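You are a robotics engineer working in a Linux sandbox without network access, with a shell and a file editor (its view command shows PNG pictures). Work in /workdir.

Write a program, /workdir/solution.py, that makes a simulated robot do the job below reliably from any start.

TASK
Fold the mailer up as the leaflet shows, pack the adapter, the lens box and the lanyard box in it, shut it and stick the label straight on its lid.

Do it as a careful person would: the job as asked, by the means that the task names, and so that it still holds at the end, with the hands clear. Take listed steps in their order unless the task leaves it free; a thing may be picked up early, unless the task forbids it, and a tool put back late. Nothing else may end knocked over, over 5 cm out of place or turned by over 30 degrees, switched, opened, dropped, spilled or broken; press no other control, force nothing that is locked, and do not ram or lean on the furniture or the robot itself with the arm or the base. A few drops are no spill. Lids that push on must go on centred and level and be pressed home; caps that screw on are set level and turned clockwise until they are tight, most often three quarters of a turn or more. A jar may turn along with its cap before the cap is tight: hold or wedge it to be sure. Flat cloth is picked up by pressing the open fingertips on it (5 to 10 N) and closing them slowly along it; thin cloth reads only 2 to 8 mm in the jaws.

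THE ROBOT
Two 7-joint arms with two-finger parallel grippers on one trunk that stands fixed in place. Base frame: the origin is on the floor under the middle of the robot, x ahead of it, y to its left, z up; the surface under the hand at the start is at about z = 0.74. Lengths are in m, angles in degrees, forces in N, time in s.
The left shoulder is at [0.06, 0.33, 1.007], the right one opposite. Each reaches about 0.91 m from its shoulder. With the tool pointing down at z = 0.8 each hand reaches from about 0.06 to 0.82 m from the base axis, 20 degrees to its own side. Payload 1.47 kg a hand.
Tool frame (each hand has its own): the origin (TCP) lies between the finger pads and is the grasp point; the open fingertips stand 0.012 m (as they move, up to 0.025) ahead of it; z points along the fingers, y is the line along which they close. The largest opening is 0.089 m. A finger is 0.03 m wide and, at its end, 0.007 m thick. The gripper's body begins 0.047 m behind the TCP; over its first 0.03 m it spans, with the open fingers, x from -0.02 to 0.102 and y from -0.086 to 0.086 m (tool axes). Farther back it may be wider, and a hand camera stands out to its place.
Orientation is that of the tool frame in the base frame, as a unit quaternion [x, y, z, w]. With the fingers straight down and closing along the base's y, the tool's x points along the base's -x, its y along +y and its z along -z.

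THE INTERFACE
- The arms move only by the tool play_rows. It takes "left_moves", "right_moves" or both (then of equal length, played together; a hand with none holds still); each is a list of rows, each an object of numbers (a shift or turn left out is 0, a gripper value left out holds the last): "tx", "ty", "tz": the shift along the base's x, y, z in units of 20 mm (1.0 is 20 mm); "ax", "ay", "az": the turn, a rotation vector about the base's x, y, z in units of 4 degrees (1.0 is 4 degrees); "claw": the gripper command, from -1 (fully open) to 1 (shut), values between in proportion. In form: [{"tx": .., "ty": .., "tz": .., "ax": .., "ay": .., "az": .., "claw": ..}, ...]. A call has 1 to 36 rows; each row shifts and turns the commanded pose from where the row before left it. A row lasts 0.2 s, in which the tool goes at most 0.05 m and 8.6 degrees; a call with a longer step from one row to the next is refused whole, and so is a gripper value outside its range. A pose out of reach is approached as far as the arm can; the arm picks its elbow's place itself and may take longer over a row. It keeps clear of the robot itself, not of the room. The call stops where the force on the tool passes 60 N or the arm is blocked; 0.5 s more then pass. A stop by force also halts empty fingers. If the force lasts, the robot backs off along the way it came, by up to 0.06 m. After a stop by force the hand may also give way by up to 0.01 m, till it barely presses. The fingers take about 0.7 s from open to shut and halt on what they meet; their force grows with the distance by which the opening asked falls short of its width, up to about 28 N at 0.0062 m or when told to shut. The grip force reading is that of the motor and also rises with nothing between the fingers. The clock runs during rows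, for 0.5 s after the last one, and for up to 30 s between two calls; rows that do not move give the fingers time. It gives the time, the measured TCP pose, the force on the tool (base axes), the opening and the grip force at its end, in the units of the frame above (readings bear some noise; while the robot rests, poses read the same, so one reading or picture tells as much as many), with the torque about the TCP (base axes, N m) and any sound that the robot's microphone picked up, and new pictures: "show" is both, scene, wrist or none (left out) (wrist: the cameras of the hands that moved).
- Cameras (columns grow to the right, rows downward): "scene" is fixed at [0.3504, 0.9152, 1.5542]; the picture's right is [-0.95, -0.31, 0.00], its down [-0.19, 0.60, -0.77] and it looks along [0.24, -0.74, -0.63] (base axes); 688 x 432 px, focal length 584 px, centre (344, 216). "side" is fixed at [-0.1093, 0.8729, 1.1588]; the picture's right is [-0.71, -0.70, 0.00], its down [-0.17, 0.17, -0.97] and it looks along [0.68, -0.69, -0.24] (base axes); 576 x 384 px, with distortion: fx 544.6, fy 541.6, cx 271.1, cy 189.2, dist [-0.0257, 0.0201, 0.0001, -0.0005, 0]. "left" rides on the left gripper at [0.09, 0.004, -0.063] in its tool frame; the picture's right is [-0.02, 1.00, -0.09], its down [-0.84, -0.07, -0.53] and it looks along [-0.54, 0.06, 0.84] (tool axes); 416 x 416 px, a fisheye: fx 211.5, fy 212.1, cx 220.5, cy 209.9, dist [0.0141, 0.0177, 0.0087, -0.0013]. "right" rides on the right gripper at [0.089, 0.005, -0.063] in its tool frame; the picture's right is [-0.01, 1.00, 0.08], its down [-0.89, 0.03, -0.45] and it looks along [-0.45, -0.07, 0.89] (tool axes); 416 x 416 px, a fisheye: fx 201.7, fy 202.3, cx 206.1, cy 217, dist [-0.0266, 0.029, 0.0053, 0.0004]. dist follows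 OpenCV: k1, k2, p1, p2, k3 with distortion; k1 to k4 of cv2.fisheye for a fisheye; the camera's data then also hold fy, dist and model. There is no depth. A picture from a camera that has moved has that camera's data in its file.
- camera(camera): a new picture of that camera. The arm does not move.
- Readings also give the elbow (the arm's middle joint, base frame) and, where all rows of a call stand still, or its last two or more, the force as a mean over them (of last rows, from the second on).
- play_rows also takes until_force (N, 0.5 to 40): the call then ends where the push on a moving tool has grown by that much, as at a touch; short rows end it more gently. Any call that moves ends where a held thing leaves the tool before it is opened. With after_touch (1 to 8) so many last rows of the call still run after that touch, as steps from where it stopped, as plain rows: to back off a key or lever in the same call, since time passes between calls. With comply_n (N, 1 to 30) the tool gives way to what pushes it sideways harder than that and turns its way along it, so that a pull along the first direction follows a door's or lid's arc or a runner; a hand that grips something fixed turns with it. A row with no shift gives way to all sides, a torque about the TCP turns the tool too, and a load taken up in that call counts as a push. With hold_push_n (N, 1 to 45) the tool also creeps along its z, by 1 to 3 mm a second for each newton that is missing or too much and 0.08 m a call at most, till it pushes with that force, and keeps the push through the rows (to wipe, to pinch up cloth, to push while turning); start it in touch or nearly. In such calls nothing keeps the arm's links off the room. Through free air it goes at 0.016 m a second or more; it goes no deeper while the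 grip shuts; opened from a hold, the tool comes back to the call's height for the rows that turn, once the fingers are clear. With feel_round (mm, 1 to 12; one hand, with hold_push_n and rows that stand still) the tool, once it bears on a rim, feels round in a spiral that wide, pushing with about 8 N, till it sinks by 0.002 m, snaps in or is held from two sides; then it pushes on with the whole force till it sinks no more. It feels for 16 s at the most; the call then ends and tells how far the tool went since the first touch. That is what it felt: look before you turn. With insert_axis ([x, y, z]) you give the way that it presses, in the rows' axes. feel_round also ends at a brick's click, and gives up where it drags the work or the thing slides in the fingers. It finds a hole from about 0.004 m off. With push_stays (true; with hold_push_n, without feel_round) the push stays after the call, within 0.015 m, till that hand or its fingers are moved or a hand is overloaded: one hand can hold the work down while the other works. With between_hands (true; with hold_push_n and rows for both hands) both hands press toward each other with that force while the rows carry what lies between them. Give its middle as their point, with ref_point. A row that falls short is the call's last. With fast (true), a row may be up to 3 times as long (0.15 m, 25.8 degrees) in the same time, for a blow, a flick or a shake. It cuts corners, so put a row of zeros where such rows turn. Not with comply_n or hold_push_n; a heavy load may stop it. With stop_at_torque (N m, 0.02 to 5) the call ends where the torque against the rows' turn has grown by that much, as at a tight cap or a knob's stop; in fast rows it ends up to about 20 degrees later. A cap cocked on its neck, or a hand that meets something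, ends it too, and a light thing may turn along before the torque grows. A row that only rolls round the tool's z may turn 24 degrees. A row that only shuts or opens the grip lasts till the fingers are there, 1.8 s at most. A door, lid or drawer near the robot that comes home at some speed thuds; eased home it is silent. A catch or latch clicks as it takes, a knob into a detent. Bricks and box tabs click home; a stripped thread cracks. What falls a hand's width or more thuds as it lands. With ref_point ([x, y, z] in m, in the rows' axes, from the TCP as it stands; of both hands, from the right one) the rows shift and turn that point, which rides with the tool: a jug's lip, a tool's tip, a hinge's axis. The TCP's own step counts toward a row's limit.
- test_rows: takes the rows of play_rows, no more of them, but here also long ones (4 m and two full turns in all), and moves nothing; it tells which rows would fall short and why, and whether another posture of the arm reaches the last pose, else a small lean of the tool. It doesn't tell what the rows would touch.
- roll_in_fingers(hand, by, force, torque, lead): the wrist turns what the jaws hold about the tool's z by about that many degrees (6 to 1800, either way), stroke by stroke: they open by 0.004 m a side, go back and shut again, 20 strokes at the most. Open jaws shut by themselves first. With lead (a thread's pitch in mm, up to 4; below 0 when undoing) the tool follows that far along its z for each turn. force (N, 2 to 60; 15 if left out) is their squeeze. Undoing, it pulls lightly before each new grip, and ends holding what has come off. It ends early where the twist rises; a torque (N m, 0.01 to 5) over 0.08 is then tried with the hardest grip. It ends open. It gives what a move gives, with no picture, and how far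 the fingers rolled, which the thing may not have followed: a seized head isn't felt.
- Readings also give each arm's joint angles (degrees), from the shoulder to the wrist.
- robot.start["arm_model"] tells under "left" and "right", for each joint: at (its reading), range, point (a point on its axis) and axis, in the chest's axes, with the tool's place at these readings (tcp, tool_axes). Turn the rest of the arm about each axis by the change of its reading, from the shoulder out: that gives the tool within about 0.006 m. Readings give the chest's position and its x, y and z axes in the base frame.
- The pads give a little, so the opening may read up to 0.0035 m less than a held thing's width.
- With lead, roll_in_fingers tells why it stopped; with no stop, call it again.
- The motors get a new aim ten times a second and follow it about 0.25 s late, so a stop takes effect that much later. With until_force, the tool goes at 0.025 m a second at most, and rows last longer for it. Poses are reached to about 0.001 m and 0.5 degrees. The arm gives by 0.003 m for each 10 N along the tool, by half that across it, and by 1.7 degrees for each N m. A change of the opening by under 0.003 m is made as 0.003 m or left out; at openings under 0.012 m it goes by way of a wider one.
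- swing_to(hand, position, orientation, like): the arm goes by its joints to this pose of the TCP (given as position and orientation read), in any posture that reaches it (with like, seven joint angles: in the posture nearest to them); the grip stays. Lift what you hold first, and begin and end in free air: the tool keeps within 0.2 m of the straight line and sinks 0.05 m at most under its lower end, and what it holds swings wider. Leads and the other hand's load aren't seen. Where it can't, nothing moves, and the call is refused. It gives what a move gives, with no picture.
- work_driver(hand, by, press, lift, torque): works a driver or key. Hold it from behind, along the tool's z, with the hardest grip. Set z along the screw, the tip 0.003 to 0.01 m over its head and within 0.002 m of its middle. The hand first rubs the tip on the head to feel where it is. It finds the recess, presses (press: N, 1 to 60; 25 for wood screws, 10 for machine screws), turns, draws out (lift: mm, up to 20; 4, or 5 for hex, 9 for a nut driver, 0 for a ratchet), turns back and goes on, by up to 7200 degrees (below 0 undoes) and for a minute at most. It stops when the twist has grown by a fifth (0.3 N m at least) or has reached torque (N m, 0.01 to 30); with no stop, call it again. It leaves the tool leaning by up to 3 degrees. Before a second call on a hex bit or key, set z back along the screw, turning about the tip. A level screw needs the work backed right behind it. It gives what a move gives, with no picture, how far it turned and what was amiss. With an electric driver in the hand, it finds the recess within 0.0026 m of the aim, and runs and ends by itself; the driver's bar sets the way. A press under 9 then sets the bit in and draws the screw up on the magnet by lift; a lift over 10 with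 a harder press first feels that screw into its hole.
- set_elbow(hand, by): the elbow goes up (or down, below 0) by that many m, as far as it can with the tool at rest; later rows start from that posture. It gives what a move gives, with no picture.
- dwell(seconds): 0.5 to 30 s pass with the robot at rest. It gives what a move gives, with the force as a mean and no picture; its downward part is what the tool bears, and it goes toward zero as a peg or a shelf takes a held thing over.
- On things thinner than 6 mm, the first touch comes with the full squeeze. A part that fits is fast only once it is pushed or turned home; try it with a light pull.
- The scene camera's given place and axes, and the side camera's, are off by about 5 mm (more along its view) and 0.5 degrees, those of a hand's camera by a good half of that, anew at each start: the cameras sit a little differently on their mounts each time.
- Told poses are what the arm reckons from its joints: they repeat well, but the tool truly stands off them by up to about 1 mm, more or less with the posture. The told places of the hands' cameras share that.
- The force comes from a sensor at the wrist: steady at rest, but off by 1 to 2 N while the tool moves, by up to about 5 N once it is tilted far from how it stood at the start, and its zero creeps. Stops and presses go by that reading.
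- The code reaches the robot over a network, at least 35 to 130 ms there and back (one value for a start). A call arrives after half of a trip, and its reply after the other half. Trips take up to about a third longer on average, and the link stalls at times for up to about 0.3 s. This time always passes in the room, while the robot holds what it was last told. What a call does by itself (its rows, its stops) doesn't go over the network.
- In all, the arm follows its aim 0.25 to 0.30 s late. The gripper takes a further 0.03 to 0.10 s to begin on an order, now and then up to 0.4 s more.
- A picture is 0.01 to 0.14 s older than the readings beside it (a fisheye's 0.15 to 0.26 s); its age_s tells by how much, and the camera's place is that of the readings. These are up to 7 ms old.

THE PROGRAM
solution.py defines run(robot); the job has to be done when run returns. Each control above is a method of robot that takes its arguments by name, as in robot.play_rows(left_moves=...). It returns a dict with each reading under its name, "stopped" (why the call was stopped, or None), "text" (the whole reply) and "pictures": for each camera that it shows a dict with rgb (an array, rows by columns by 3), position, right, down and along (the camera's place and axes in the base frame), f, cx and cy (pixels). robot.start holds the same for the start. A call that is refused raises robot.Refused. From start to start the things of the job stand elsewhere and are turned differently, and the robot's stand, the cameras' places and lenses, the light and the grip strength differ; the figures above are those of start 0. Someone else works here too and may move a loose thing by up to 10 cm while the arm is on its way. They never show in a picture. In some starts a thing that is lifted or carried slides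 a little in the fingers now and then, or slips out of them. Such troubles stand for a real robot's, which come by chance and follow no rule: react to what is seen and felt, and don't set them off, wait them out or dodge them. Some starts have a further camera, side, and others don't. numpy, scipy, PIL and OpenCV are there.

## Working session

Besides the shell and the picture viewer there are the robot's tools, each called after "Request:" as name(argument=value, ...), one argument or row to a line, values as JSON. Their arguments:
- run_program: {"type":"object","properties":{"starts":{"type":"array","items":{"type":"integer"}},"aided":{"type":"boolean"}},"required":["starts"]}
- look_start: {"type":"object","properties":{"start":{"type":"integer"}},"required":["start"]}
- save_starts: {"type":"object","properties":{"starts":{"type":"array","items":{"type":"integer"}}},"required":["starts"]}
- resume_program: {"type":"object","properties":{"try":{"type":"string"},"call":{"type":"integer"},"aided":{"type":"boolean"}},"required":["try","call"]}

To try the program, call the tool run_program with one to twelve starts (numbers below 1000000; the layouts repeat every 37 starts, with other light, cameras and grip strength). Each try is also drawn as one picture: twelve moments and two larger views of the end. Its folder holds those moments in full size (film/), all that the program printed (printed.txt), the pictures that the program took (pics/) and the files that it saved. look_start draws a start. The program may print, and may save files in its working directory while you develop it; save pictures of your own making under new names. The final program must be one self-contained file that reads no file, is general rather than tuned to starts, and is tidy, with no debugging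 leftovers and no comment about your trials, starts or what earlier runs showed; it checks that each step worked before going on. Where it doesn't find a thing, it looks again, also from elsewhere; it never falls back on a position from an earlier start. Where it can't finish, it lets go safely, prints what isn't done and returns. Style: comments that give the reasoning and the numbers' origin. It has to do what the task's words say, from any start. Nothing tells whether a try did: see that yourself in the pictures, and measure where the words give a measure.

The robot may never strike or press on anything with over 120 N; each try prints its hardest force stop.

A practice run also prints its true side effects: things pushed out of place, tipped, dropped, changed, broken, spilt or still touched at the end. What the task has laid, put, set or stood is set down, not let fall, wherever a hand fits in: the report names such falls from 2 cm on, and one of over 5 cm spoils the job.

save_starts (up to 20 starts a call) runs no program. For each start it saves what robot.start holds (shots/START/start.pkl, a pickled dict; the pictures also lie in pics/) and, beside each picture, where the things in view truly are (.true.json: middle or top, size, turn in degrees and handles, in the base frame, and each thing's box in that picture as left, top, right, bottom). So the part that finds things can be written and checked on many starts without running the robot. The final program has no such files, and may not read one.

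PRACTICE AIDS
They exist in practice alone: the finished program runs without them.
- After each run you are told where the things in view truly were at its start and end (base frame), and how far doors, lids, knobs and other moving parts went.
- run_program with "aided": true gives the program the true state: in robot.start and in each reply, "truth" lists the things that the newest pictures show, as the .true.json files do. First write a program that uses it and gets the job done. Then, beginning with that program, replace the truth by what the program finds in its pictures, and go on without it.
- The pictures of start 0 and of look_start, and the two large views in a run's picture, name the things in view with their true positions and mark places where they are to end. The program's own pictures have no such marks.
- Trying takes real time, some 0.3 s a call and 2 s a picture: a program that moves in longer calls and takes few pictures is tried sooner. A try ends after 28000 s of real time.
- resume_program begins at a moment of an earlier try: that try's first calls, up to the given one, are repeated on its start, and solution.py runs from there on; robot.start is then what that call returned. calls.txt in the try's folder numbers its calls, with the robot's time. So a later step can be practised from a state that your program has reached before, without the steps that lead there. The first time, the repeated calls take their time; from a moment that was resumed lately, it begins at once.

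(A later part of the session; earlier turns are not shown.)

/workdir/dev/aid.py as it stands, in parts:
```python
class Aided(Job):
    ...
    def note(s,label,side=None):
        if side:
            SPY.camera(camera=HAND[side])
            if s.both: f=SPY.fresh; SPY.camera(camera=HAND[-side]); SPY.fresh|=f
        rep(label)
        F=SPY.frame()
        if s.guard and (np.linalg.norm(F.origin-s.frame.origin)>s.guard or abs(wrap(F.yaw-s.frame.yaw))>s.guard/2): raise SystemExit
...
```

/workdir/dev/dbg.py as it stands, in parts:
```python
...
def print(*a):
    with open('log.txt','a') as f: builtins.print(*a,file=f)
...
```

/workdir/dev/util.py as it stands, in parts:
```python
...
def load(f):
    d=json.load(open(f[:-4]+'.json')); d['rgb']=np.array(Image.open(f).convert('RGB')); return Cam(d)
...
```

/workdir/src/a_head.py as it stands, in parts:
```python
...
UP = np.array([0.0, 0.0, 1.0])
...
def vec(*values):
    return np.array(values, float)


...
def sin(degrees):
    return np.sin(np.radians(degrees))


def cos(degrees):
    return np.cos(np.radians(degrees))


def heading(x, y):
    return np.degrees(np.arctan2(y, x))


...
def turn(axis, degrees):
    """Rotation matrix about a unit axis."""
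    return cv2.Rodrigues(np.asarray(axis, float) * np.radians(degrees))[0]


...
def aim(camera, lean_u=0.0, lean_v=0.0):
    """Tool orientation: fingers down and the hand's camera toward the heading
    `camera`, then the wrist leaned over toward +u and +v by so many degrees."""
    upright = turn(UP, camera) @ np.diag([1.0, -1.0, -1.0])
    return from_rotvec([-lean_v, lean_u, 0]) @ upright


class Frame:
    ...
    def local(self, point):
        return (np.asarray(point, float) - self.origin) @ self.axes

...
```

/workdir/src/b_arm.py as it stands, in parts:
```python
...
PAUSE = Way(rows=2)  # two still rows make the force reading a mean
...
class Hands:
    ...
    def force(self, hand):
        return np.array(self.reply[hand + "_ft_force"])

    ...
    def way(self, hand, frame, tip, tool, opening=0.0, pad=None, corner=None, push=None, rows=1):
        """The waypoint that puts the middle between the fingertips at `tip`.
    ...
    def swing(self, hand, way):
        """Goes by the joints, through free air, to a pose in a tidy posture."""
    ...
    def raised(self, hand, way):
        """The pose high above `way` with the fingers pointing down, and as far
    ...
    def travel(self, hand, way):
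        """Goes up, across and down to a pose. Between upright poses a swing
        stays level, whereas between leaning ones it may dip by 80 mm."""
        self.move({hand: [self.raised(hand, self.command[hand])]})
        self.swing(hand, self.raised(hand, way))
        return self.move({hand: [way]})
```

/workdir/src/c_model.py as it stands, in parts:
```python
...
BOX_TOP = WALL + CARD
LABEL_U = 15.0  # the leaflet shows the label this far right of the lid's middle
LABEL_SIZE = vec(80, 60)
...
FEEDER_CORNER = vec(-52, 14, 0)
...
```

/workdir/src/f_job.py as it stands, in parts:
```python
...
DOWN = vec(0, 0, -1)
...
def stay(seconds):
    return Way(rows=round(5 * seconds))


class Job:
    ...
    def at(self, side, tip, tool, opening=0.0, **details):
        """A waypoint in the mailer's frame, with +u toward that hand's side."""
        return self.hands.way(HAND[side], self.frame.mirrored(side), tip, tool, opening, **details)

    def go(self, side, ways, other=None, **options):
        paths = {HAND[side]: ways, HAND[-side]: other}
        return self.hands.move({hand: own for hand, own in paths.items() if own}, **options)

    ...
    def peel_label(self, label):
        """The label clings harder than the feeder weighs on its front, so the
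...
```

```bash
cd /workdir && cat src/f_job.py
```

```text
# ---------------------------------------------------------------- the job

DOWN = vec(0, 0, -1)
INWARD = vec(-1, 0, 0)


def arc(first, last, step=10):
    """Angles from just after `first` up to `last`."""
    return np.linspace(first, last, int(abs(last - first) / step) + 2)[1:]


def stay(seconds):
    return Way(rows=round(5 * seconds))


class Job:
    def __init__(self, robot):
        self.robot, self.hands = robot, Hands(robot)
        self.frame = None  # the mailer's
        self.angles = {}  # of its creases
        self.packed = []

    def at(self, side, tip, tool, opening=0.0, **details):
        """A waypoint in the mailer's frame, with +u toward that hand's side."""
        return self.hands.way(HAND[side], self.frame.mirrored(side), tip, tool, opening, **details)

    def go(self, side, ways, other=None, **options):
        paths = {HAND[side]: ways, HAND[-side]: other}
        return self.hands.move({hand: own for hand, own in paths.items() if own}, **options)

    def on_face(self, side, angles, panel, u, v, tool, **details):
        """The shut fingertips against the outer face of a folded panel."""
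        normal = panel_poses(angles)[panel][0] @ UP
        return self.at(side, folded(angles, panel, u, v, -CARD / 2), tool, corner=normal, **details)

    def pressing(self, side, u, v, force, lean=12, z=CARD):
        """Waypoints that set the shut fingertips down and hold the card there."""
        tool = aim(0, lean)
        return [self.at(side, (u, v, z + 14), tool, corner=DOWN),
                self.at(side, (u, v, z), tool, corner=DOWN, rows=2),
                self.at(side, (u, v, z), tool, corner=DOWN, push=force * DOWN, rows=3)]

    def rim_grip(self, side, opening=0.0, lift=0.0, roll=0.0, **details):
        """The jaws astride the front wall; `roll` tips the mailer to this side."""
        u, z, lean = (30, 38, 2) if self.packed else (45, 25, 15)
        tip, tipping = vec(u, -HALF_V - 0.5, z + lift), turn((0, 1, 0), roll)
        pivot = vec(115, 0, 0)
        return self.at(side, pivot + tipping @ (tip - pivot), tipping @ aim(0, lean, -1), opening, **details)

    def gripping(self, side):
        return [self.rim_grip(side, 32, 55), self.rim_grip(side, 32, rows=3), self.rim_grip(side)]

    def releasing(self, side):
        return [self.rim_grip(side), self.rim_grip(side, 32), self.rim_grip(side, 32, 55)]

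    def carry_blank(self, side, frames):
        hand, tool = HAND[side], aim(180)
        self.hands.swing(hand, self.at(side, (231, 0, 110), tool, OPEN))
        self.go(side, [self.at(side, (231, 0, 6), tool, OPEN, rows=4), PAUSE]); self.note('above', side)
        self.go(side, [self.at(side, (231, 0, -0.5), tool, OPEN), self.at(side, (205, 0, -0.5), tool, OPEN, rows=3),
                       Way(opening=76), PAUSE]); self.note('pinched', side)
        ways = [self.at(side, (205, 0, 3), tool, OPEN)._replace(opening=None)]
        for self.frame in frames:
            ways.append(self.at(side, (205, 0, 5), tool, OPEN)._replace(opening=None))
        self.go(side, ways + [PAUSE], stride=20, carrying=True); self.note('carried', side)
        self.go(side, [Way(opening=OPEN), self.at(side, (222, 0, 15), tool, OPEN), self.at(side, (200, 0, 110), aim(180, 15), OPEN)])
        self.note('dropped', side)

    def fold_front(self, side):
        tool = aim(90, 0, -40)

        def under(angle):
            rim = folded({"front": angle}, "front", 35, -HALF_V - WALL, -CARD / 2)
            return self.at(side, rim + tool @ (-FINGER[0], 0, 14), tool)

        def against(angle, lean, radius, **details):
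            return self.on_face(side, {"front": angle}, "front", 35, -HALF_V - radius,
                                aim(90, 0, -lean), **details)

        hold = self.pressing(-side, 45, 25, 35, 20)
        self.go(side, [self.at(side, (35, -140, 40), tool), self.at(side, (35, -135, -35), tool), under(-10)],
                [self.at(-side, (45, 25, 70), aim(0, 20))] + hold); self.note('under', side)
        self.go(side, [under(angle) for angle in arc(-10, 50)]
                + [against(angle, 40, 44) for angle in arc(55, 110, 14)]
                + [against(125, 32, 47), against(138, 25, 50),
                   against(142, 25, 50, push=vec(0, 9, -33), rows=3), stay(4)]); self.note('pressed', side)
        self.go(side, [against(138, 25, 50, rows=2), against(110, 30, 50), against(80, 35, 50),
                       self.at(side, (60, -110, 70), tool)])
        self.go(-side, hold[1::-1] + [self.at(-side, (45, 0, 80), aim(0, 15))]); self.note('front', side)

    def fold_back(self, side):
        def crank(angle, radius=178, u=55, lean=(53, 0), **details):
            return self.on_face(side, {"back": angle}, "back", u, HALF_V + radius, aim(180, *lean), **details)

        tool = aim(180, 53)
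        self.go(-side, self.gripping(-side) + [self.rim_grip(-side, roll=17, rows=5)],
                [self.at(side, (150, 225, 90), tool)]); self.note('rolled', side)
        self.go(side, [self.at(side, (125, 225, 18), tool), self.at(side, (58, 225, 18), tool, rows=3)]); self.note('under', side)
        hold = self.pressing(-side, 45, -20, 30)
        self.go(-side, [self.rim_grip(-side, rows=4)] + self.releasing(-side)[1:]); self.note('down', side)
        self.go(-side, [self.at(-side, (45, -15, 75), aim(0, 12), rows=3)] + hold); self.note('held', side)
        self.go(side, [crank(angle) for angle in arc(10, 95)] + [stay(2)]); self.note('95', side)
        self.go(side, [crank(angle) for angle in arc(95, 42, 14)]); self.note('42', side)
        beside = self.pressing(-side, 185, 0, 30)
        self.go(-side, hold[1::-1] + beside)
        self.go(side, [crank(angle) for angle in arc(42, 92)]
                + [crank(110, 170, 50, (50, 18)), crank(125, 140, 45, (40, 25)),
                   crank(132, 100, 40, (30, 25)), crank(136, 50, 35, (20, 25)),
                   crank(142, 50, 35, (20, 25), push=vec(0, -9, -33), rows=3), stay(4)]); self.note('pressed', side)
        self.go(side, [crank(136, 50, 35, (20, 25), rows=2), crank(110, 52, 45, (35, 30)),
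                       self.at(side, (70, 90, 70), aim(180, 45, 30)), self.at(side, (110, 150, 90), aim(180, 45, 15)),
                       self.at(side, (190, 110, 110), aim(180, 35)), self.at(side, (190, 0, 110), aim(180, 30))])
        self.go(-side, beside[1::-1] + [self.at(-side, (185, -30, 85), aim(0, 15))]); self.note('back', side)

    def fold_ears(self, side):
        give = 40 * cos(self.angles["back"])
        front, behind, back = aim(180, 35), aim(205, 50, -15), aim(165, 55, -15)

        def tips(tool, *places):
            return [self.at(side, (u, v, 26), tool) for u, v in places]

        self.go(side, [self.at(side, (130, -88, 80), front)] + tips(front, (122, -88)))
        self.go(side, tips(front, (122, -35), (114, -21), (95, -16), (79, -18), (73, -25)) + [stay(2.4)], stride=18); self.note('front ear', side)
        self.go(side, tips(front, (125, -22)) + tips(behind, (160, 0), (160, 92), (124, 92)))
        self.go(side, tips(behind, (122, 35), (114, 22)) + tips(back, (95, 15), (79, 19 + give), (72, 26 + give)) + [stay(2.4)], stride=18); self.note('back ear', side)
        self.go(side, tips(back, (90, 22), (130, 22)) + [self.at(side, (190, 0, 110), aim(180, 30))]); self.note('ears', side)

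    def lid_grip(self, side, u=70, v=HALF_V, opening=0.0, **details):
        return self.at(side, (u, v, 120 + (u - 70) / 4), aim(0, 55), opening, **details)

    def raise_side(self, side):
        def lifting(u, z, lean, **details):
            tool = aim(180, lean)
            return self.at(side, vec(u, -10, z) - FINGER[0] * tool[:, 0], tool, **details)

        self.go(side, [lifting(240, 100, 48), lifting(235, 38, 53, rows=4), lifting(190, 37, 53, rows=3)],
                [self.rim_grip(-side, roll=12, rows=4)]); self.note('under', side)
        self.go(side, [lifting(182, 44, 53, rows=4), lifting(148, 82, 50, rows=3), lifting(90, 102, 40, rows=3), stay(2)],
                [self.rim_grip(-side, rows=4), self.rim_grip(-side, push=8 * DOWN)]); self.note('90', side)
        self.go(side, [lifting(160, 95, 35), lifting(200, 100, 25)])

    def roll_side(self, side):
        def astride(u, z, opening, lean=0, **details):
            return self.at(side, (u, -6, z), aim(-90, lean) @ turn((0, 1, 0), -8), opening, pad=INWARD, **details)

        self.go(side, [self.at(side, (215, -15, 100), aim(180)), astride(205, 66, 56)])
        self.go(side, [astride(175, 74, 56), astride(140, 95, 56), astride(107, 103, 56), astride(72, 92, 56)], stride=18); self.note('45', side)
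        self.go(side, [astride(53, 66, 56, -4), astride(53, 50, 52, -9), astride(57, 30, 46, -14)], stride=12); self.note('130', side)
        self.go(side, [astride(69, 21, 34, -14), astride(79, 22, 19, -9), astride(87.5, 26, 6, -2), PAUSE], stride=5); self.note('in', side)
        self.go(side, [astride(87.5, 19, 6, -2, rows=3), PAUSE]); self.note('seat', side)
        self.go(side, [astride(76, 22, 30, rows=2), astride(76, 75, 30), astride(88, 75, 0, -8)]); self.note('up', side)
        self.go(side, [astride(88, 63, 0, -8, rows=2), astride(88, 62, 0, -8, push=18 * DOWN, rows=3), stay(2)]); self.note('home', side)
        self.go(side, [astride(88, 72, 0, -8, rows=2), astride(110, 120, 0)]); self.note('off', side)
        self.go(side, [self.at(side, (190, -20, 120), aim(-120)), self.at(side, (190, 0, 110), aim(180, 30))]); self.note('look', side)

    def fold_wing(self, side):
        start, rest = folded(self.angles, "lid", 82.3, 140)[1], 50

        def jaws(u, v, z=80, lean=60, opening=45, **details):
            return self.at(side, (u, v, z), aim(180, lean), opening, pad=vec(0, -1, 0), **details)

        self.go(side, [jaws(185, rest, 100, 50), jaws(165, start + 32, 84), jaws(120, start + 32)]); self.note('behind', side)
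        self.go(side, [jaws(120, 26)], stride=12); self.note('30', side)
        self.go(side, [jaws(113, 14)], stride=12); self.note('60', side)
        self.go(side, [jaws(98, rest - 34, 90, 65)], stride=12); self.note('90', side)
        self.go(side, [jaws(76, rest - 28, 101, 70, 40)], stride=12); self.note('120', side)
        self.go(side, [jaws(58, rest - 22, 106, 75, 28), jaws(50, rest - 14, 106, 75, 16)], stride=12); self.note('swept', side)
        self.go(side, [jaws(46, rest - 8.5, 106, 75, 5, rows=3), stay(4)]); self.note('held', side)
        self.go(side, [jaws(58, rest - 30, 106, 75, 40), jaws(90, rest - 32, 106, 70), jaws(190, rest - 40, 110, 50)], stride=25); self.note('wing', side)

    def backstop(self, side):
        tool, forward = aim(90, 45, 25), vec(0, -1, 0)
        return [self.at(side, (150, 80, 90), tool), self.at(side, (45, 62, 24), tool, corner=forward),
                self.at(side, (25, HALF_V - 1, 20), tool, corner=forward, rows=3)]

    def crease_tuck(self, side):
        def pinch(lid, tuck, opening=0.0, u=62, v=226, **details):
            angles = dict(back=90, lid=lid, tuck=tuck)
            tool = panel_poses(angles)["tuck"][0] @ np.array([[0, 0, -1], [-1, 0, 0], [0, 1, 0]])
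            return self.at(side, folded(angles, "tuck", u, v), tool, opening, **details)

        lid, tuck = self.angles.get("lid", 0), self.angles.get("tuck", 0)
        self.hands.swing(HAND[side], self.at(side, (180, 40, 220), aim(0, 80)))
        self.go(side, [pinch(lid, tuck, 45, 130), pinch(lid, tuck, 45, rows=3), pinch(lid, tuck)]); self.note('pinched', side)
        self.go(side, [pinch(angle / 6, angle) for angle in arc(0, 95, 8)]); self.note('tuck', side)
        self.go(side, [pinch(angle, 95) for angle in arc(16, 25, 8)] + [stay(2)]); self.note('tuck', side)
        self.go(side, [pinch(angle, 120 - angle) for angle in arc(25, 40, 5)] + [PAUSE]); self.note('lid', side)
        self.go(side, [pinch(angle, 120 - angle) for angle in arc(40, 50, 5)] + [stay(2)]); self.note('lid', side)
        self.off_tuck(side, pinch)

    def off_tuck(self, side, pinch):
        self.go(side, [pinch(30, 56, rows=4), pinch(30, 56, 36), pinch(30, 56, 36, 62, 272, rows=2), pinch(30, 56, 36, 130, 280)]); self.note('off', side)

    def shut_lid(self, side):
        def astride(lid, tuck, down, lean, opening, clear=0.0, **details):
            spot = folded(dict(back=90, lid=lid, tuck=tuck), "tuck", 0, 194.5 + down, -CARD / 2 - clear)
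            return self.at(side, spot, aim(180, 0, lean), opening, pad=vec(0, -1, 0), **details)

        def on_lid(lid, opening, lean, **details):
            spot = folded({"back": 90, "lid": lid}, "lid", 0, 194.5 - 38, -CARD / 2)
            return self.at(side, spot, aim(180, 0, lean), opening, pad=vec(0, 1, 0), **details)

        self.go(side, [self.at(side, (110, -20, 175), aim(180, 15), 60), astride(26, 52, 39, 0, 60, 18),
                       astride(33, 58, 40, 0, 56, rows=3), PAUSE]); self.note('on', side)
        self.go(side, [astride(39, 72, 39, 0, 54), astride(42, 87, 38, 0, 54), PAUSE], stride=6); self.note('85', side)
        self.go(side, [astride(44, 103, 37, -2, 50), astride(46, 120, 36, -11, 41), PAUSE], stride=6); self.note('114', side)
        self.go(side, [astride(54, 120, 36, -19, 41), astride(62, 118, 35, -24, 41), PAUSE], stride=6); self.note('in', side)
        self.go(side, [on_lid(68, 41, -17), on_lid(74, 42, -10), on_lid(80, 45, -4), PAUSE], stride=4); self.note('80', side)
        self.go(side, [on_lid(84, 64, 0, rows=4), on_lid(93, 64, 0), PAUSE], stride=4); self.note('home', side)
        self.go(side, [on_lid(85, 64, 0, rows=2), self.at(side, (0, -38, 110), aim(180), 64), self.at(side, (170, 0, 120), aim(180, 30), 64)]); self.note('shut', side)


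    def shove_feeder(self, label, shift):
        """Slides the feeder with two fingertips against one of its faces."""
        normal = round(heading(*-shift[:2]) / 90) * 90
        face = Frame(label.point(FEEDER_MIDDLE), label.yaw + normal)
        shift = turn(UP, -normal) @ shift
        camera = min((0, 180), key=lambda angle: abs(wrap(face.yaw + angle)))
        touch = vec(FEEDER_SIZE[normal // 90 % 2] / 2 + FINGER[0], 0, -35)
        touch[1] = 20 * shift[1] / shift[0]

        def jaws(place, out=0, up=0):
            return self.hands.way("right", face, place + (out, 0, up), aim(camera), 60)

        self.hands.travel("right", jaws(touch, 15, 70))
        self.go(1, [jaws(touch, 15)])
        self.go(1, [jaws(touch + shift), PAUSE], stride=8); self.note('shoved', 1)
        self.go(1, [jaws(touch + shift, 15), jaws(touch + shift, 15, 110)])

    def peel_label(self, label):
        """The label clings harder than the feeder weighs on its front, so the
        left hand holds the feeder down while the right one lifts the label."""
        toward = heading(*(FEEDER_CORNER - label.local(self.hands.arms["left"].shoulder))[:2])
        spot = vec(-45 - 15 * sin(toward) - 5 * cos(toward), FEEDER_CORNER[1], 0)
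        finger = turn(UP, toward) @ aim(90, -50)
        skew = np.clip(toward - 45, 0, 25)
        bend = turn((-1, 0, 0), 25)
        self.label_grip = tool = bend @ turn(UP, skew) @ aim(0, 0, -90)
        self.label_tip = tip = vec(0, LABEL_HINGE, 0) + bend @ vec(0, -1 - FINGER[0] * sin(skew), 0)

        def holding(z, back=0, **details):
            return self.hands.way("left", label, spot + z * UP - back * finger[:, 2], finger, corner=DOWN, **details)

        def jaws(back, z, opening=0, **details):
            return self.hands.way("right", label, tip + z * UP - back * tool[:, 2], tool, opening, **details)

        self.hands.travel("right", jaws(75, 0, 34))
        self.go(1, [jaws(0, 0, 34, rows=4), jaws(0, 0, rows=4), PAUSE]); self.note('pinched', 1)
        self.hands.travel("left", holding(25))
        self.go(-1, [holding(0, rows=4), holding(0, push=24 * DOWN, rows=6), PAUSE]); self.note('held', 1)
        idle = self.hands.force("right")
        for lift in range(16, 57, 8):
            self.go(1, [jaws(0, lift, rows=3), PAUSE]); self.note(f'lift {lift}', 1)
            if np.linalg.norm(self.hands.force("right") - idle) < 7:
                break
        self.go(-1, [holding(0, rows=4), holding(30), holding(30, 130)])
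        self.go(1, [jaws(50, 45)], stride=15); self.note('free', 1)

    def stick_label(self):
        tool = self.label_grip

        def jaws(z, back=0, opening=0, **details):
            return self.at(1, self.label_tip + (LABEL_U, 0, BOX_TOP + z) - back * tool[:, 2], tool, opening, **details)

        def dab(u, v, z, **details):
            return self.at(-1, (-LABEL_U - u, v, BOX_TOP + z), aim(180), **details)

        self.hands.travel("left", self.at(-1, (110, 20, 150), aim(180, 20)))
        self.go(1, [jaws(75)], stride=20)
        self.go(1, [jaws(25), jaws(8, rows=3), PAUSE], stride=15); self.note('laid', -1)
        self.hands.travel("left", self.at(-1, (60, 22, 140), aim(90)))
        dab = lambda u, v, z, **details: self.at(-1, (-LABEL_U - u, v, BOX_TOP + z), aim(0, 0, 10), **details)
        self.go(-1, [dab(0, 22, 20), dab(0, 22, 1, rows=3), dab(0, 22, 0, push=6 * DOWN, rows=2), stay(1)]); self.note('tacked', -1)
        self.go(1, [jaws(12, opening=8), jaws(12, 35, opening=8, rows=3), jaws(60, 70, opening=8)]); self.note('off', -1)
        self.go(-1, [dab(0, 22, 15, rows=2), PAUSE]); self.note('up', -1)
        for u, v in ((0, 5), (0, -20)):
            self.go(-1, [dab(u, v, 20), dab(u, v, 1, rows=3), dab(u, v, 0, push=7 * DOWN, rows=2), stay(1)]); self.note('dab', -1)
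            self.go(-1, [dab(u, v, 20, rows=2), PAUSE]); self.note('up', -1)
```

```bash
cd /workdir && cat dev/aid.py; echo ------; cat dev/x13.py; echo ------; cat dev/x14.py; echo -----; cat mk.sh lg.sh; echo ----; cat dev/dbg.py; echo; cat dev/mont.py; cat dev/summ.py; cat dev/util.py
```

```text
class Aided(Job):
    guard=14; both=False
    def note(s,label,side=None):
        if side:
            SPY.camera(camera=HAND[side])
            if s.both: f=SPY.fresh; SPY.camera(camera=HAND[-side]); SPY.fresh|=f
        rep(label)
        F=SPY.frame()
        if s.guard and (np.linalg.norm(F.origin-s.frame.origin)>s.guard or abs(wrap(F.yaw-s.frame.yaw))>s.guard/2): raise SystemExit
    def locate(s,side):
        SPY.camera(camera=HAND[side]); s.frame=SPY.frame(); s.angles=SPY.angles()
def begin(robot):
    global SPY,H
    SPY=Spy(robot); J=Aided(SPY); H=J.hands
    for c in ('scene','left','right'):
        if 'mailer' in SPY.T: break
        SPY.camera(camera=c)
    if SPY.last['clock']>1: SPY.z0=740.0
    SPY.T.setdefault('mailer',dict(centre=[0.473,-0.03,0.741],yaw=-94,foot_top_z=[0.74,0.743]))
    J.frame=SPY.frame(); H.ceiling=SPY.z0+160; return J
def swap(J,s):
    "s is to work, -s (which worked) to hold"
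    J.go(s,J.releasing(s)+[J.at(s,(60,-70,120),aim(0,10)),J.at(s,(190,-70,120),aim(0,10))],[J.at(-s,(220,-40,130),aim(180,30))])
    H.swing(HAND[s],J.at(s,(190,0,110),aim(180,30))); H.swing(HAND[-s],J.at(-s,(190,-70,120),aim(0,15))); J.locate(s); hold(J,s)
def hold(J,s):
    J.go(-s,[J.at(-s,(60,-65,110),aim(0,10),32)]+J.gripping(-s)+[J.rim_grip(-s,push=7*DOWN)]); J.locate(s)
def let_go(J,s,opening,back):
    h=HAND[s]; t=H.tool(h); p=H.position(h)
    J.go(s,[Way(p,t,rows=2),Way(opening=opening),Way(p-back*t[:,2])])
------
def lab():
    l=SPY.T['label']; return Frame(np.r_[1000*np.array(l['centre'][:2]),SPY.z0+75.5],l['yaw'])
def run(robot):
    J=begin(robot); J.guard=0; SPY.camera(camera='scene'); SPY.camera(camera='right'); G=lab(); n0=J.note
    def note(t,s):
        SPY.camera(camera=HAND[s]); l=SPY.T['label']; f=SPY.T.get('label feeder',l); F=G if abs(1000*l['centre'][1]-G.origin[1])<150 else J.frame
        print(SPY.n,t,H.force("left"),H.force("right"),H.opening("right"),"label",F.local(1000*np.array(l['centre'])),l['yaw']-F.yaw,l['tilt'],l['foot_top_z'],'tip',F.local(H.fingertips('right')),'feeder',G.local(1000*np.array(f['centre']))-(0,53,-38),f['yaw']-G.yaw,f['tilt'])
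    J.note=note
    d=G.local(H.arms['left'].shoulder)-FEEDER_CORNER; short=np.linalg.norm(d[:2])-872; G1=G
    if short>0:
        a=heading(*d[:2]); n=round(a/90)*90; b=n+np.clip(a-n,-20,20); shift=vec(cos(b),sin(b),0)*(short+8)/cos(a-b); print(short,shift)
        J.shove_feeder(G,shift); SPY.camera(camera='scene'); SPY.camera(camera='right'); G1=lab()
    J.peel_label(G1)
    if SPY.last['clock']>200: J.stick_label()
    elif short>0: H.swing('left',H.way('left',Frame([500,200,900],0),(0,0,0),aim(0))); J.shove_feeder(G1,-shift)
------
def lab():
    l=SPY.T['label']; return Frame(np.r_[1000*np.array(l['centre'][:2]),SPY.z0+75.5],l['yaw'])
def run(robot):
    J=begin(robot); J.guard=0; SPY.camera(camera='scene'); SPY.camera(camera='right'); G=lab()
    def note(t):
        SPY.camera(camera='right'); l=SPY.T['label']; f=SPY.T.get('label feeder',l)
        print(SPY.n,t,H.force("right")@G.axes,H.opening("right"),"label",G.local(1000*np.array(l['centre'])),l['yaw']-G.yaw,l['tilt'],'tip',G.local(H.fingertips('right')),'feeder',G.local(1000*np.array(f['centre']))-(0,53,-38),f['yaw']-G.yaw,f['tilt'])
    def w(v,z=0,o=0,a=6,u=-18,**k): return H.way('right',G,vec(u,v,z),aim(0,0,a-90),o,**k)
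    H.swing('right',w(-80,50,20,35)); J.go(1,[w(-45,6,20),PAUSE]); f0=H.force('right')
    J.go(1,[w(-6.5,0,20,rows=4),w(-6.5,rows=4),PAUSE])
    toward=min(50,heading(*(FEEDER_CORNER-G.local(H.arms['left'].shoulder))[:2]))
    spot=vec(-45-15*sin(toward)-5*cos(toward),14,0); finger=turn(UP,toward)@aim(90,-50)
    def holding(z,**k): return H.way('left',G,spot+z*UP,finger,corner=DOWN,**k)
    H.travel('left',holding(25)); J.go(-1,[holding(0,rows=4),holding(0,push=28*DOWN,rows=8),PAUSE]); print(H.force('left'))
    L=[]
    for z in range(6,60,2):
        J.go(1,[w(-6.5,z,rows=2),PAUSE]); f=np.linalg.norm(H.force('right')-f0); L.append(f"{z} {f:.0f} {(H.force('right')-f0)@G.axes} {H.reply['right_ft_torque']@G.axes*1000} w{H.opening('right'):.1f} {G.local(H.fingertips('right'))} {H.force('left')[2]}")
        if not 4<f<56: break
    for l in L[-4:]: print(l)
    note('end')
-----
#!/bin/bash
# usage: mk.sh dev/xN.py ...
cd /workdir; cat src/*.py dev/armstart.py dev/dbg.py "$@" > solution.py && python -c "exec(open('/workdir/solution.py').read())"
#!/bin/bash
cd /workdir; for d in $(ls -d runs/*|tail -${1:-1}); do echo "== $d"; cat $d/log.txt | sed 's/ [LR][FB]E=\(89\|90\)//g; s/ [LR][A-Z][A-Z]=1\b//g; s/ [LR]OW=90//g; s/ [LR]IW=8[45]//g; s/ [LR]WT=9[45]//g; s/\[ */[/g; s/  */ /g; s/; the commanded pose is now.*//' | cut -c1-250; done; date
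----
# ---- dev only
import builtins, time, pickle
np.set_printoptions(precision=1,suppress=True,linewidth=200)
def print(*a):
    with open('log.txt','a') as f: builtins.print(*a,file=f)
SHORT={'front wall':'F','back wall':'B','lid':'lid','tuck flap':'tuck'}
def short(n):
    n=n[7:]
    return SHORT.get(n) or ''.join(w[0] for w in n.split()).upper()
def myname(n):
    n=n[7:]
    return n.replace('wall top','top').replace(' wall','').replace(' flap','').replace('lid wing','wing')
class Spy:
    def __init__(s,robot):
        s.r=robot; s.start=dict(robot.start); s.start.setdefault('arm_model',ARM_START['arm_model']); s.Refused=robot.Refused
        s.n=0; s.T={}; s.fresh=set(); s.take(robot.start); s.rec=[]; s.last=s.start
        if 'left_position' not in s.start: s.start.update(s.dwell(seconds=0.5))
    def take(s,r):
        s.fresh=set()
        for t in r.get('truth') or []: s.T[t['name']]=t; s.fresh.add(t['name'])
    def __getattr__(s,name):
        def f(**kw):
            r=getattr(s.r,name)(**kw); s.n+=1; s.take(r)
            if 'clock' in r: s.last=r
            if r.get('stopped') and 'as much as was asked' not in r['stopped']: print(f'  [{s.n}] STOP',r['stopped'][:150])
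            ex=[l for l in r['text'].split('\n') if not l.startswith(('left_','right_','left joints','right joints','chest','clock','stop','taken'))]
            if ex: print(f'  [{s.n}] {name}:',str(ex)[:400])
            return r
        return f
    def state(s,all=False):
        m=s.T.get('mailer',{})
        return f"M{m.get('centre')} y{m.get('yaw')} t{m.get('tilt')} "+' '.join(f"{short(n)}={t['now']:.0f}" for n,t in sorted(s.T.items()) if 'now' in t and abs(t['now'])>0.9 and (all or n in s.fresh))
    def angles(s): return {myname(n):t['now'] for n,t in s.T.items() if 'now' in t}
    def frame(s):
        m=s.T['mailer']; o=1000*np.array(m['centre']); 
        if not 'z0' in s.__dict__: s.z0=1000*m['foot_top_z'][0]
        o[2]=s.z0; return Frame(o,m['yaw'])
def rep(label):
    r=SPY.last; F=SPY.frame() if SPY.T else Frame([0,0,0],-90); out=[]
    for h in HANDS:
        R=Rotation.from_quat(r[h+'_orientation']).as_matrix(); w=1000*r[h+'_gripper_width']
        out+=[h[0].upper(),np.round(F.local(1000*np.array(r[h+'_position'])+R[:,2]*finger_length(w))).astype(int),f'w{w:.0f}',np.array(r[h+'_ft_force'])@F.axes]
    print(SPY.n,r['clock'],label,*out,SPY.state())

import sys,glob,json
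from PIL import Image, ImageDraw
import numpy as np
def mont(fs,out,cols=3,scale=1.0,crop=None):
    ims=[]
    for f in fs:
        im=Image.open(f).convert('RGB') if isinstance(f,str) else Image.fromarray(f)
        if crop: im=im.crop(crop)
        if scale!=1: im=im.resize((int(im.width*scale),int(im.height*scale)),Image.LANCZOS)
        if isinstance(f,str): ImageDraw.Draw(im).text((3,3),f.split('/')[-1],fill=(255,0,0))
        ims.append(im)
    w=max(i.width for i in ims);h=max(i.height for i in ims)
    M=Image.new('RGB',(w*min(cols,len(ims)),h*((len(ims)+cols-1)//cols)))
    for i,im in enumerate(ims): M.paste(im,(w*(i%cols),h*(i//cols)))
    M.save(out)
if __name__=='__main__':
    import argparse
    a=argparse.ArgumentParser();a.add_argument('fs',nargs='+');a.add_argument('-o',default='/workdir/tmp/a.png');a.add_argument('-c',type=int,default=3);a.add_argument('-s',type=float,default=1);a.add_argument('-b',default=None)
    a=a.parse_args(); mont(a.fs,a.o,a.c,a.s,tuple(map(int,a.b.split(','))) if a.b else None)
import json,pickle,glob,sys
import numpy as np
def truth(s):
    T={}
    for f in glob.glob(f'/workdir/shots/{s}/pics/*.true.json'):
        for t in json.load(open(f))['things']: T[t['name']]=t
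    return T
if __name__=='__main__':
  names=set()
  for s in range(20):
    T=truth(s); names|=set(T)
    st=pickle.load(open(f'/workdir/shots/{s}/start.pkl','rb'))
    print(s,'L',st['left_position'],'R',st['right_position'],list(st['pictures']), st['pictures']['scene']['position'])
    for n in T:
        if 'size' in T[n] and 'centre' in T[n]: print('   ',n,T[n]['centre'],T[n]['size'],T[n]['yaw'],T[n]['tilt'])
  print(names)
from lib0 import *
import glob,json
from PIL import Image
def load(f):
    d=json.load(open(f[:-4]+'.json')); d['rgb']=np.array(Image.open(f).convert('RGB')); return Cam(d)
def grid(out,u0,u1,v0,v1,sc,step=10):
    out=np.ascontiguousarray(out); g=out.copy()
    for u in range(int(np.ceil(u0/step))*step,int(u1),step):
        x=int(round((u-u0)*sc)); cv2.line(g,(x,0),(x,out.shape[0]),(0,0,255) if u%50 else (255,0,0),1)
    for v in range(int(np.ceil(v0/step))*step,int(v1),step):
        y=int(round((v1-v)*sc)); cv2.line(g,(0,y),(out.shape[1],y),(0,0,255) if v%50 else (255,0,0),1)
    out=cv2.addWeighted(out,0.75,g,0.25,0)
    for u in range(int(np.ceil(u0/step))*step,int(u1),step): cv2.putText(out,str(u),(int((u-u0)*sc)-8,10),0,0.35,(255,0,0))
    for v in range(int(np.ceil(v0/step))*step,int(v1),step): cv2.putText(out,str(v),(0,int((v1-v)*sc)+3),0,0.35,(255,0,0))
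    return out
```

```bash
cd /workdir && cat dev/x7.py; echo -----; cat dev/x9.py; echo -----; cat dev/x10.py; echo -----; cat dev/geom.py; echo ----; cat dev/armstart.py; echo ---; cat dev/top.py
```

```text
def run(robot):
    J=begin(robot); F=J.frame; G=Frame([510,-25,F.origin[2]],-93.3)
    J.carry_blank(1,[Frame(F.origin+(G.origin-F.origin)*t,F.yaw+(G.yaw-F.yaw)*t) for t in np.linspace(0,1,4)[1:]]); J.locate(1)
    H.swing('right',J.at(1,(90,25,120),aim(0,20))); H.swing('left',J.at(-1,(80,-100,120),aim(90,0,-40)))
    J.fold_front(-1); H.swing('left',J.at(-1,(190,60,130),aim(180,35))); J.locate(-1)
    J.fold_back(-1); J.locate(-1)
    for s in (-1,1):
        J.go(-s,J.gripping(-s)+[J.rim_grip(-s,push=6*DOWN)]); J.locate(s)
        J.fold_ears(s); J.roll_side(s)
        J.go(-s,J.releasing(-s)+[J.at(-s,(190,-40,120),aim(0,10))])
        if s<0:
            H.swing('right',J.at(1,(190,0,110),aim(180,30))); H.swing('left',J.at(-1,(150,-50,120),aim(0,15))); J.locate(1)
    J.note('end',1)
-----
def run(robot):
    J=begin(robot); J.locate(-1)
    J.roll_side(-1)
    let_go(J,1,50,100); J.go(1,[J.at(1,(220,-20,140),aim(0,30))])
    H.swing('right',J.at(1,(190,0,110),aim(180,30))); H.swing('left',J.at(-1,(190,-70,120),aim(0,15))); J.locate(1); hold(J,1)
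    assert SPY.angles()['left top']>80
    J.fold_ears(1); J.raise_side(1); J.locate(1); J.roll_side(1)
    J.go(-1,J.releasing(-1)); J.packed=[1]; hold(J,1)
    J.fold_wing(1)
-----
def run(robot):
    J=begin(robot); J.packed=[1]; J.guard=30; J.locate(1); J.locate(-1)
    b=J.backstop(1)
    J.both=True
    J.shut_lid(-1); J.go(1,b[::-1]); SPY.camera(camera='scene'); J.locate(1); print(SPY.state(True))
-----
"design-time clearance checks"
import sys
for f in ('a_head','b_arm','c_model'): exec(open(f'/workdir/src/{f}.py').read())
def _box(x0,x1,y0,y1,z0,z1,st=3):
    g=[np.linspace(a,b,int(abs(b-a)/st)+2) for a,b in((x0,x1),(y0,y1),(z0,z1))]
    P=np.stack(np.meshgrid(*g,indexing='ij'),-1); m=np.ones(P.shape[:3],bool); m[1:-1,1:-1,1:-1]=False
    return P[m]
def _link(a,b,hx,r):
    return np.vstack([_box(-hx,hx,p[0]-r,p[0]+r,p[1]-r,p[1]+r,4) for p in np.linspace(a,b,10)])
def gripper(w):
    zt=finger_length(w); G={}; h=w/2
    el=(51+35*(w/OPEN)**0.8-5, -44-26*w/OPEN)
    for s,n in((1,'+'),(-1,'-')):
        G['finger'+n]=np.vstack([_box(-15,15,h,h+6.5,zt-12,zt),_box(-15.5,15.5,h,h+12.5,zt-42,zt-12)])*[1,s,1]
        G['link'+n]=np.vstack([_link((h+8,zt-46),(h+22,zt-62),13,5),_link((h+8,zt-46),(20,-85),13,5),_link((h+22,zt-62),el,7,5),_link(el,(45,-88),7,5)])*[1,s,1]
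    B=_box(-1,1,-51,51,-145,-42,4); B=_box(-30,30,-51,51,-145,-42,4); B[:,0]*=(22+15*(-42-B[:,2])/103)/30; G['body']=B
    a,z=np.meshgrid(np.arange(0,360,6),np.arange(-290,-144,4)); G['wrist']=np.stack([42*cos(a),42*sin(a),z],-1).reshape(-1,3)
    G['cam']=np.vstack([_box(-13,13,-13,13,-13,13)@turn((0,1,0),30)+[97,4,-74]]+[_box(-4,4,-4,4,-4,4)+p for p in np.linspace([35,4,-125],[90,4,-80],12)])
    G['box']=_box(-57,-32,-17,17,-122,-82)
    return G
def poly_dist(P,poly):
    A=poly[:,:2];B=np.roll(A,-1,0);p=P[:,None,:2];d=B-A
    t=np.clip(((p-A)*d).sum(-1)/(d*d).sum(-1),0,1); e=np.linalg.norm(p-A-t[...,None]*d,axis=-1).min(1)
    c=((A[:,1]>p[...,1])!=(B[:,1]>p[...,1]))&(p[...,0]<A[:,0]+(p[...,1]-A[:,1])*d[:,0]/np.where(d[:,1]==0,1e-9,d[:,1]))
    e[c.sum(1)%2==1]=0
    return np.hypot(e,np.maximum(np.abs(P[:,2]-CARD/2)-CARD/2,0))
def place(tip,tool,w,pad=None):
    side=0 if pad is None else np.sign(np.array(pad)@tool[:,1])
    p=np.array(tip)-tool@vec(0,side*w/2,finger_length(w))
    return {k:v@tool.T+p for k,v in gripper(w).items()}
def clear(angles,tip,tool,w,pad=None,lim=15):
    G=place(tip,tool,w,pad); poses=panel_poses(angles); out=[]
    for k,P in G.items():
        if P[:,2].min()<lim: out.append((P[:,2].min(),k,'table'))
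        for n,pn in PANELS.items():
            R,t=poses[n]; Q=(P-t)@R; Q=Q[np.abs(Q[:,2])<lim+3]
            if len(Q):
                d=poly_dist(Q,pn.outline).min()
                if d<lim: out.append((d,k,n))
    return ', '.join(f'{k}/{n} {d:.0f}' for d,k,n in sorted(out))
np.set_printoptions(precision=1,suppress=True,linewidth=200)
def pdist(angles,name,G):
    R,t=panel_poses(angles)[name]; Q=(np.vstack(list(G.values()))-t)@R; Q=Q[np.abs(Q[:,2])<10]
    return poly_dist(Q,PANELS[name].outline).min() if len(Q) else 9
def sweep(angles,name,wps,step=1,n=8,lim=8):
    "pushes panel `name` along the waypoints (tip,tool,w)"
    angles=dict(angles); last=wps[0]
    for wp in wps:
        for t in np.linspace(0,1,n+1)[1:]:
            tip=np.array(last[0])*(1-t)+np.array(wp[0])*t; tool=from_rotvec(t*turn_between(last[1],wp[1]))@last[1]; w=last[2]*(1-t)+wp[2]*t
            G=place(tip,tool,w); k=0
            while pdist(angles,name,G)<0.4 and k<60: angles[name]=angles.get(name,0)+step; k+=1
        last=wp; print(wp[0],name,angles.get(name,0),'|',clear(angles,*wp,lim=lim))
    return angles
----
ARM_START={'arm_model': {'left': {'at': [-38.01, -15.47, -11.89, 122.51, -3.23, 72.74, 131.5], 'range': [[-175.0, 175.0], [-116.0, 118.0], [-175.0, 175.0], [-3.0, 181.0], [-175.0, 175.0], [-95.0, 178.0], [-175.0, 175.0]], 'point': [[0.06, 0.33, 0.0], [0.06, 0.33, 0.0], [-0.0016, 0.2819, 0.2824], [0.0308, 0.3209, 0.2961], [0.2594, 0.586, 0.2679], [0.2594, 0.586, 0.2679], [0.3097, 0.6428, 0.1708]], 'axis': [[0.0, 0.0, -1.0], [-0.6158, 0.7879, 0.0], [0.2101, 0.1642, -0.9638], [-0.7591, 0.6487, -0.0549], [-0.6325, -0.715, 0.2979], [-0.7492, 0.6624, -0.0011], [-0.0001, 0.0016, 1.0]], 'slides': [False, False, False, False, False, False, False], 'tcp': [0.3097, 0.6425, 0.021], 'tool_axes':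 [[-1.0, -0.0003, -0.0001], [-0.0003, 1.0, -0.0016], [0.0001, -0.0016, -1.0]]}, 'right': {'at': [-12.13, 21.32, 44.41, 93.15, -15.55, 71.9, -144.8], 'range': [[-175.0, 175.0], [-116.0, 118.0], [-175.0, 175.0], [-3.0, 181.0], [-175.0, 175.0], [-95.0, 178.0], [-175.0, 175.0]], 'point': [[0.06, -0.33, 0.0], [0.06, -0.33, 0.0], [0.1641, -0.3524, 0.2729], [0.206, -0.3238, 0.2593], [0.503, -0.1398, 0.2239], [0.503, -0.1398, 0.2239], [0.5652, -0.0961, 0.1269]], 'axis': [[0.0, 0.0, 1.0], [0.2101, 0.9777, 0.0], [0.3555, -0.0764, 0.9316], [-0.4872, 0.8354, 0.2544], [0.777, 0.5476, -0.3105], [-0.5762, 0.8173, -0.0004], [0.0004, -0.0002, -1.0]], 'slides': [False, False, False, False, False, False, False], 'tcp': [0.5652, -0.0961, -0.0229], 'tool_axes': [[-1.0, 0.0002, -0.0004], [0.0002, 1.0, -0.0002], [0.0004, -0.0002, -1.0]]}}}
ARM_START['chest position']=[-0.0001, -0.0002, 1.0069]
---
import sys; sys.path.insert(0,'/workdir/dev')
from util import *; from summ import truth; from mont import mont
ims=[]
for s in sys.argv[1:]:
    T=truth(s); z=T['mailer']['foot_top_z'][0]; c=load(f'/workdir/shots/{s}/pics/000_scene.png')
    X,Y=np.meshgrid(np.arange(1.0,0.28,-0.003),np.arange(0.7,-0.7,-0.003),indexing='ij')
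    im=np.ascontiguousarray(c.sample(np.stack([X,Y,X*0+z],-1)))
    for x in (0.4,0.6,0.8):
        for y in np.arange(-0.6,0.61,0.2): cv2.circle(im,(int((0.7-y)/0.003),int((1-x)/0.003)),1,(255,0,0),-1)
    l=T['label']; a=np.radians(l['yaw']); u=np.array([np.cos(a),np.sin(a)]); v=np.array([-u[1],u[0]]); ce=np.array(l['centre'][:2])+0.053*v
    P=np.array([ce+0.06*(i*u+j*v) for i,j in((1,1),(1,-1),(-1,-1),(-1,1))]); cv2.polylines(im,[np.stack([(0.7-P[:,1])/0.003,(1-P[:,0])/0.003],-1).astype(np.int32)],True,(0,255,0))
    cv2.putText(im,s,(5,20),0,0.7,(255,0,0),2); ims.append(im)
mont(ims,'/workdir/tmp/a.png',3)
```

```bash
cd /workdir && python - <<'E'
s=open('src/f_job.py').read()
i=s.index('    def peel_label')
s=s[:i]+'''    def peel_label(self, label):
        """The label clings harder than the feeder weighs, so the left hand
        holds the feeder down while the right one lifts the label."""
        toward = min(50, heading(*(FEEDER_CORNER - label.local(self.hands.arms["left"].shoulder))[:2]))
        spot = vec(-45 - 15 * sin(toward) - 5 * cos(toward), FEEDER_CORNER[1], 0)
        finger = turn(UP, toward) @ aim(90, -50)

        def holding(z, back=0, **details):
            return self.hands.way("left", label, spot + z * UP - back * finger[:, 2], finger, corner=DOWN, **details)

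        def jaws(back=0, z=0, opening=0, pitch=6, **details):
            return self.hands.way("right", label, LABEL_GRIP + (0, -back, z), aim(0, 0, pitch - 90), opening, **details)

        self.go(1, [self.hands.raised("right", self.hands.command["right"])])
        self.hands.swing("right", jaws(75, 140, 20, 35))
        self.go(1, [jaws(75, 50, 20, 35), jaws(40, 6, 20), PAUSE])
        idle = self.hands.force("right")
        self.go(1, [jaws(0, 0, 20, rows=4), jaws(rows=4), PAUSE]); self.note('pinched', 1)
        self.hands.travel("left", holding(25))
        self.go(-1, [holding(0, rows=4), holding(0, push=28 * DOWN, rows=8), PAUSE]); self.note('held', 1)
        for lift in range(6, 60, 2):
            self.go(1, [jaws(0, lift, rows=2), PAUSE])
            if not 4 < np.linalg.norm(self.hands.force("right") - idle) < 56:
                break
        self.go(-1, [holding(0, rows=4), holding(30), holding(30, 130)])
        self.go(1, [jaws(40, 60)], stride=15); self.note('free', 1)

    def stick_label(self):
        def jaws(z, pitch, back=0, opening=0, **details):
            far, tilt = vec(0, LABEL_SIZE[1] / 2, 0), turn((-1, 0, 0), pitch)
            tool = tilt @ aim(0, 0, -90)
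            tip = far + tilt @ (LABEL_GRIP - far) + (LABEL_U, 0, BOX_TOP + z)
            return self.at(1, tip - back * tool[:, 2], tool, opening, **details)

        def dab(u, v, z, **details):
            return self.at(-1, (-LABEL_U - u, v, BOX_TOP + z), aim(0, 0, 10), **details)

        self.hands.travel("left", self.at(-1, (110, 20, 150), aim(0, 10)))
        self.go(1, [jaws(75, 18)], stride=20); self.note('over', -1)
        self.go(1, [jaws(15, 18), jaws(4, 18, rows=3), PAUSE], stride=15); self.note('near', -1)
        self.go(1, [jaws(0, 18, rows=3), PAUSE], stride=15); self.note('laid', -1)
        self.go(-1, [dab(-40, 22, 60), dab(0, 22, 20), dab(0, 22, 3, rows=3), dab(0, 22, 0, push=6 * DOWN, rows=2), stay(1)]); self.note('tacked', -1)
        self.go(1, [jaws(3, 18, opening=6), jaws(3, 18, 35, opening=6, rows=3), jaws(60, 18, 70, opening=6)]); self.note('off', -1)
        self.go(-1, [dab(0, 22, 15, rows=2), PAUSE]); self.note('up', -1)
        for u, v in ((0, 5), (0, -20)):
            self.go(-1, [dab(u, v, 20), dab(u, v, 1, rows=3), dab(u, v, 0, push=7 * DOWN, rows=2), stay(1)]); self.note('dab', -1)
            self.go(-1, [dab(u, v, 20, rows=2), PAUSE]); self.note('up', -1)
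'''
open('src/f_job.py','w').write(s)
s=open('src/c_model.py').read()
s+="LABEL_GRIP = vec(-18, -6.5, 0)\n"
open('src/c_model.py','w').write(s)
E
./mk.sh dev/aid.py dev/x13.py; cat shots/0/pics/000_scene.true.json | python -c "
import json,sys
for t in json.load(sys.stdin)['things']:
    if 'now' not in t: print(t)"
```

```text
{'name': 'mailer', 'centre': [0.585, -0.047, 0.741], 'size': [0.186, 0.093, 0.003], 'yaw': -89.0, 'tilt': 0, 'foot_top_z': [0.74, 0.743], 'box': [341, 189, 403, 249]}
{'name': 'adapter', 'centre': [0.747, 0.438, 0.756], 'size': [0.041, 0.054, 0.025], 'yaw': 23.0, 'tilt': 0, 'foot_top_z': [0.744, 0.769], 'box': [184, 351, 214, 387]}
{'name': 'mailer inside', 'top': [0.589, -0.047, 0.743], 'size': [0.142, 0.066], 'yaw': -89.0}
{'name': 'lens box', 'centre': [0.664, 0.383, 0.754], 'size': [0.038, 0.055, 0.021], 'yaw': 123.0, 'tilt': 0, 'foot_top_z': [0.744, 0.764], 'box': [241, 341, 278, 373]}
{'name': 'lanyard box', 'centre': [0.58, 0.317, 0.752], 'size': [0.038, 0.066, 0.018], 'yaw': 15.0, 'tilt': 0, 'foot_top_z': [0.744, 0.761], 'box': [307, 322, 332, 359]}
{'name': 'label', 'centre': [0.601, -0.356, 0.815], 'size': [0.08, 0.06, 0.0], 'yaw': -122.0, 'tilt': 0, 'foot_top_z': [0.815, 0.816], 'box': [396, 110, 421, 130]}
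```

Request:
resume_program(
  try="033_start0",
  call=207,
  aided=true,
)

```text
start 0: the program crashed; ended at 328 s after 9 calls; force stops 0; side effects: wo label is still touched; picture: runs/055_start0/film.png
truly, at the start (base frame, m): mailer middle [0.585, -0.047, 0.741], turned -89.0 degrees; adapter middle [0.747, 0.438, 0.756], turned 23.0 degrees; mailer inside top [0.589, -0.047, 0.743], turned -89.0 degrees; lens box middle [0.664, 0.383, 0.754], turned 123.0 degrees; lanyard box middle [0.58, 0.317, 0.752], turned 15.0 degrees; label middle [0.601, -0.356, 0.815], turned -122.0 degrees; mailer front wall middle [0.509, -0.048, 0.741], turned to 0.0 degrees (shut 90.0, open 0.0); mailer right outer wall middle [0.586, -0.169, 0.741], turned to -0.0 degrees (shut 90.0, open 0.0); mailer right front ear middle [0.512, -0.158, 0.741], turned to -0.0 degrees (shut 90.0, open 0.0); mailer back wall middle [0.66, -0.045, 0.741], turned to -0.0 degrees (shut 90.0, open 0.0); mailer right wall top middle [0.587, -0.201, 0.741], turned to -0.0 degrees (shut 90.0, open 0.0); mailer right back ear middle [0.66, -0.155, 0.741], turned to 0.0 degrees (shut 90.0, open 0.0); mailer right inner wall middle [0.587, -0.233, 0.741], turned to -0.0 degrees (shut 90.0, open 0.0); mailer left front ear middle [0.509, 0.062, 0.741], turned to -0.0 degrees (shut 90.0, open 0.0); mailer left outer wall middle [0.583, 0.076, 0.741], turned to -0.0 degrees (shut 90.0, open 0.0); mailer lid middle [0.734, -0.044, 0.741], turned to -0.0 degrees (shut 90.0, open 0.0)
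truly, at the end (base frame, m): adapter middle [0.747, 0.438, 0.756], turned 23.0 degrees; lens box middle [0.664, 0.383, 0.754], turned 123.0 degrees; lanyard box middle [0.58, 0.317, 0.752], turned 15.0 degrees; label middle [0.602, -0.355, 0.816], turned -123.0 degrees; label feeder middle [0.647, -0.384, 0.777], turned -123.0 degrees; mailer left wall top middle [0.479, 0.06, 0.799], turned to 94.3 degrees (shut 90.0, open 0.0); mailer left outer wall middle [0.48, 0.063, 0.77], turned to 89.5 degrees (shut 90.0, open 0.0); mailer left lid wing middle [0.48, 0.048, 0.776], turned to 99.3 degrees (shut 90.0, open 0.0); mailer lid middle [0.474, -0.03, 0.797], turned to 91.5 degrees (shut 90.0, open 0.0); mailer back wall middle [0.519, -0.033, 0.77], turned to 91.3 degrees (shut 90.0, open 0.0); mailer tuck flap middle [0.43, -0.027, 0.769], turned to 88.0 degrees (shut 90.0, open 0.0); mailer front wall middle [0.427, -0.027, 0.77], turned to 89.1 degrees (shut 90.0, open 0.0); mailer right wall top middle [0.467, -0.12, 0.799], turned to 94.8 degrees (shut 90.0, open 0.0); mailer right outer wall middle [0.467, -0.123, 0.77], turned to 89.5 degrees (shut 90.0, open 0.0); mailer right inner wall middle [0.468, -0.116, 0.77], turned to 84.5 degrees (shut 90.0, open 0.0); picking tray middle [0.68, 0.379, 0.745], turned 121.0 degrees
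truly, parts that move: mailer front wall turns from 90 (shut) to 0 (open) degrees: 0 at the start, 0 to 89.1 on the way, 89.1 at the end; mailer right outer wall turns from 90 (shut) to 0 (open) degrees: -0 at the start, -0 to 89.5 on the way, 89.5 at the end; mailer right front ear turns from 90 (shut) to 0 (open) degrees: -0 at the start, -0 to -0 on the way, -0 at the end; mailer back wall turns from 90 (shut) to 0 (open) degrees: -0 at the start, -0 to 91.3 on the way, 91.3 at the end; mailer right wall top turns from 90 (shut) to 0 (open) degrees: -0 at the start, -0 to 94.8 on the way, 94.8 at the end; mailer right back ear turns from 90 (shut) to 0 (open) degrees: 0 at the start, 0 to 0 on the way, 0 at the end; mailer right inner wall turns from 90 (shut) to 0 (open) degrees: -0 at the start, -0 to 84.5 on the way, 84.5 at the end; mailer left front ear turns from 90 (shut) to 0 (open) degrees: -0 at the start, -0 to -0 on the way, -0 at the end
Traceback (most recent call last):
  File "solution.py", line 749, in run
    J.peel_label(G1)
    ~~~~~~~~~~~~^^^^
  File "solution.py", line 634, in peel_label
    self.hands.travel("left", holding(25))
    ~~~~~~~~~~~~~~~~~^^^^^^^^^^^^^^^^^^^^^
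  File "solution.py", line 306, in travel
    self.swing(hand, self.raised(hand, way))
    ~~~~~~~~~~^^^^^^^^^^^^^^^^^^^^^^^^^^^^^^
  File "solution.py", line 284, in swing
    self.reply = self.robot.swing_to(
                 ~~~~~~~~~~~~~~~~~~~^
  File "solution.py", line 687, in f
    r=getattr(s.r,name)(**kw); s.n+=1; s.take(r)
Refused: it found no way there; nothing moved
```

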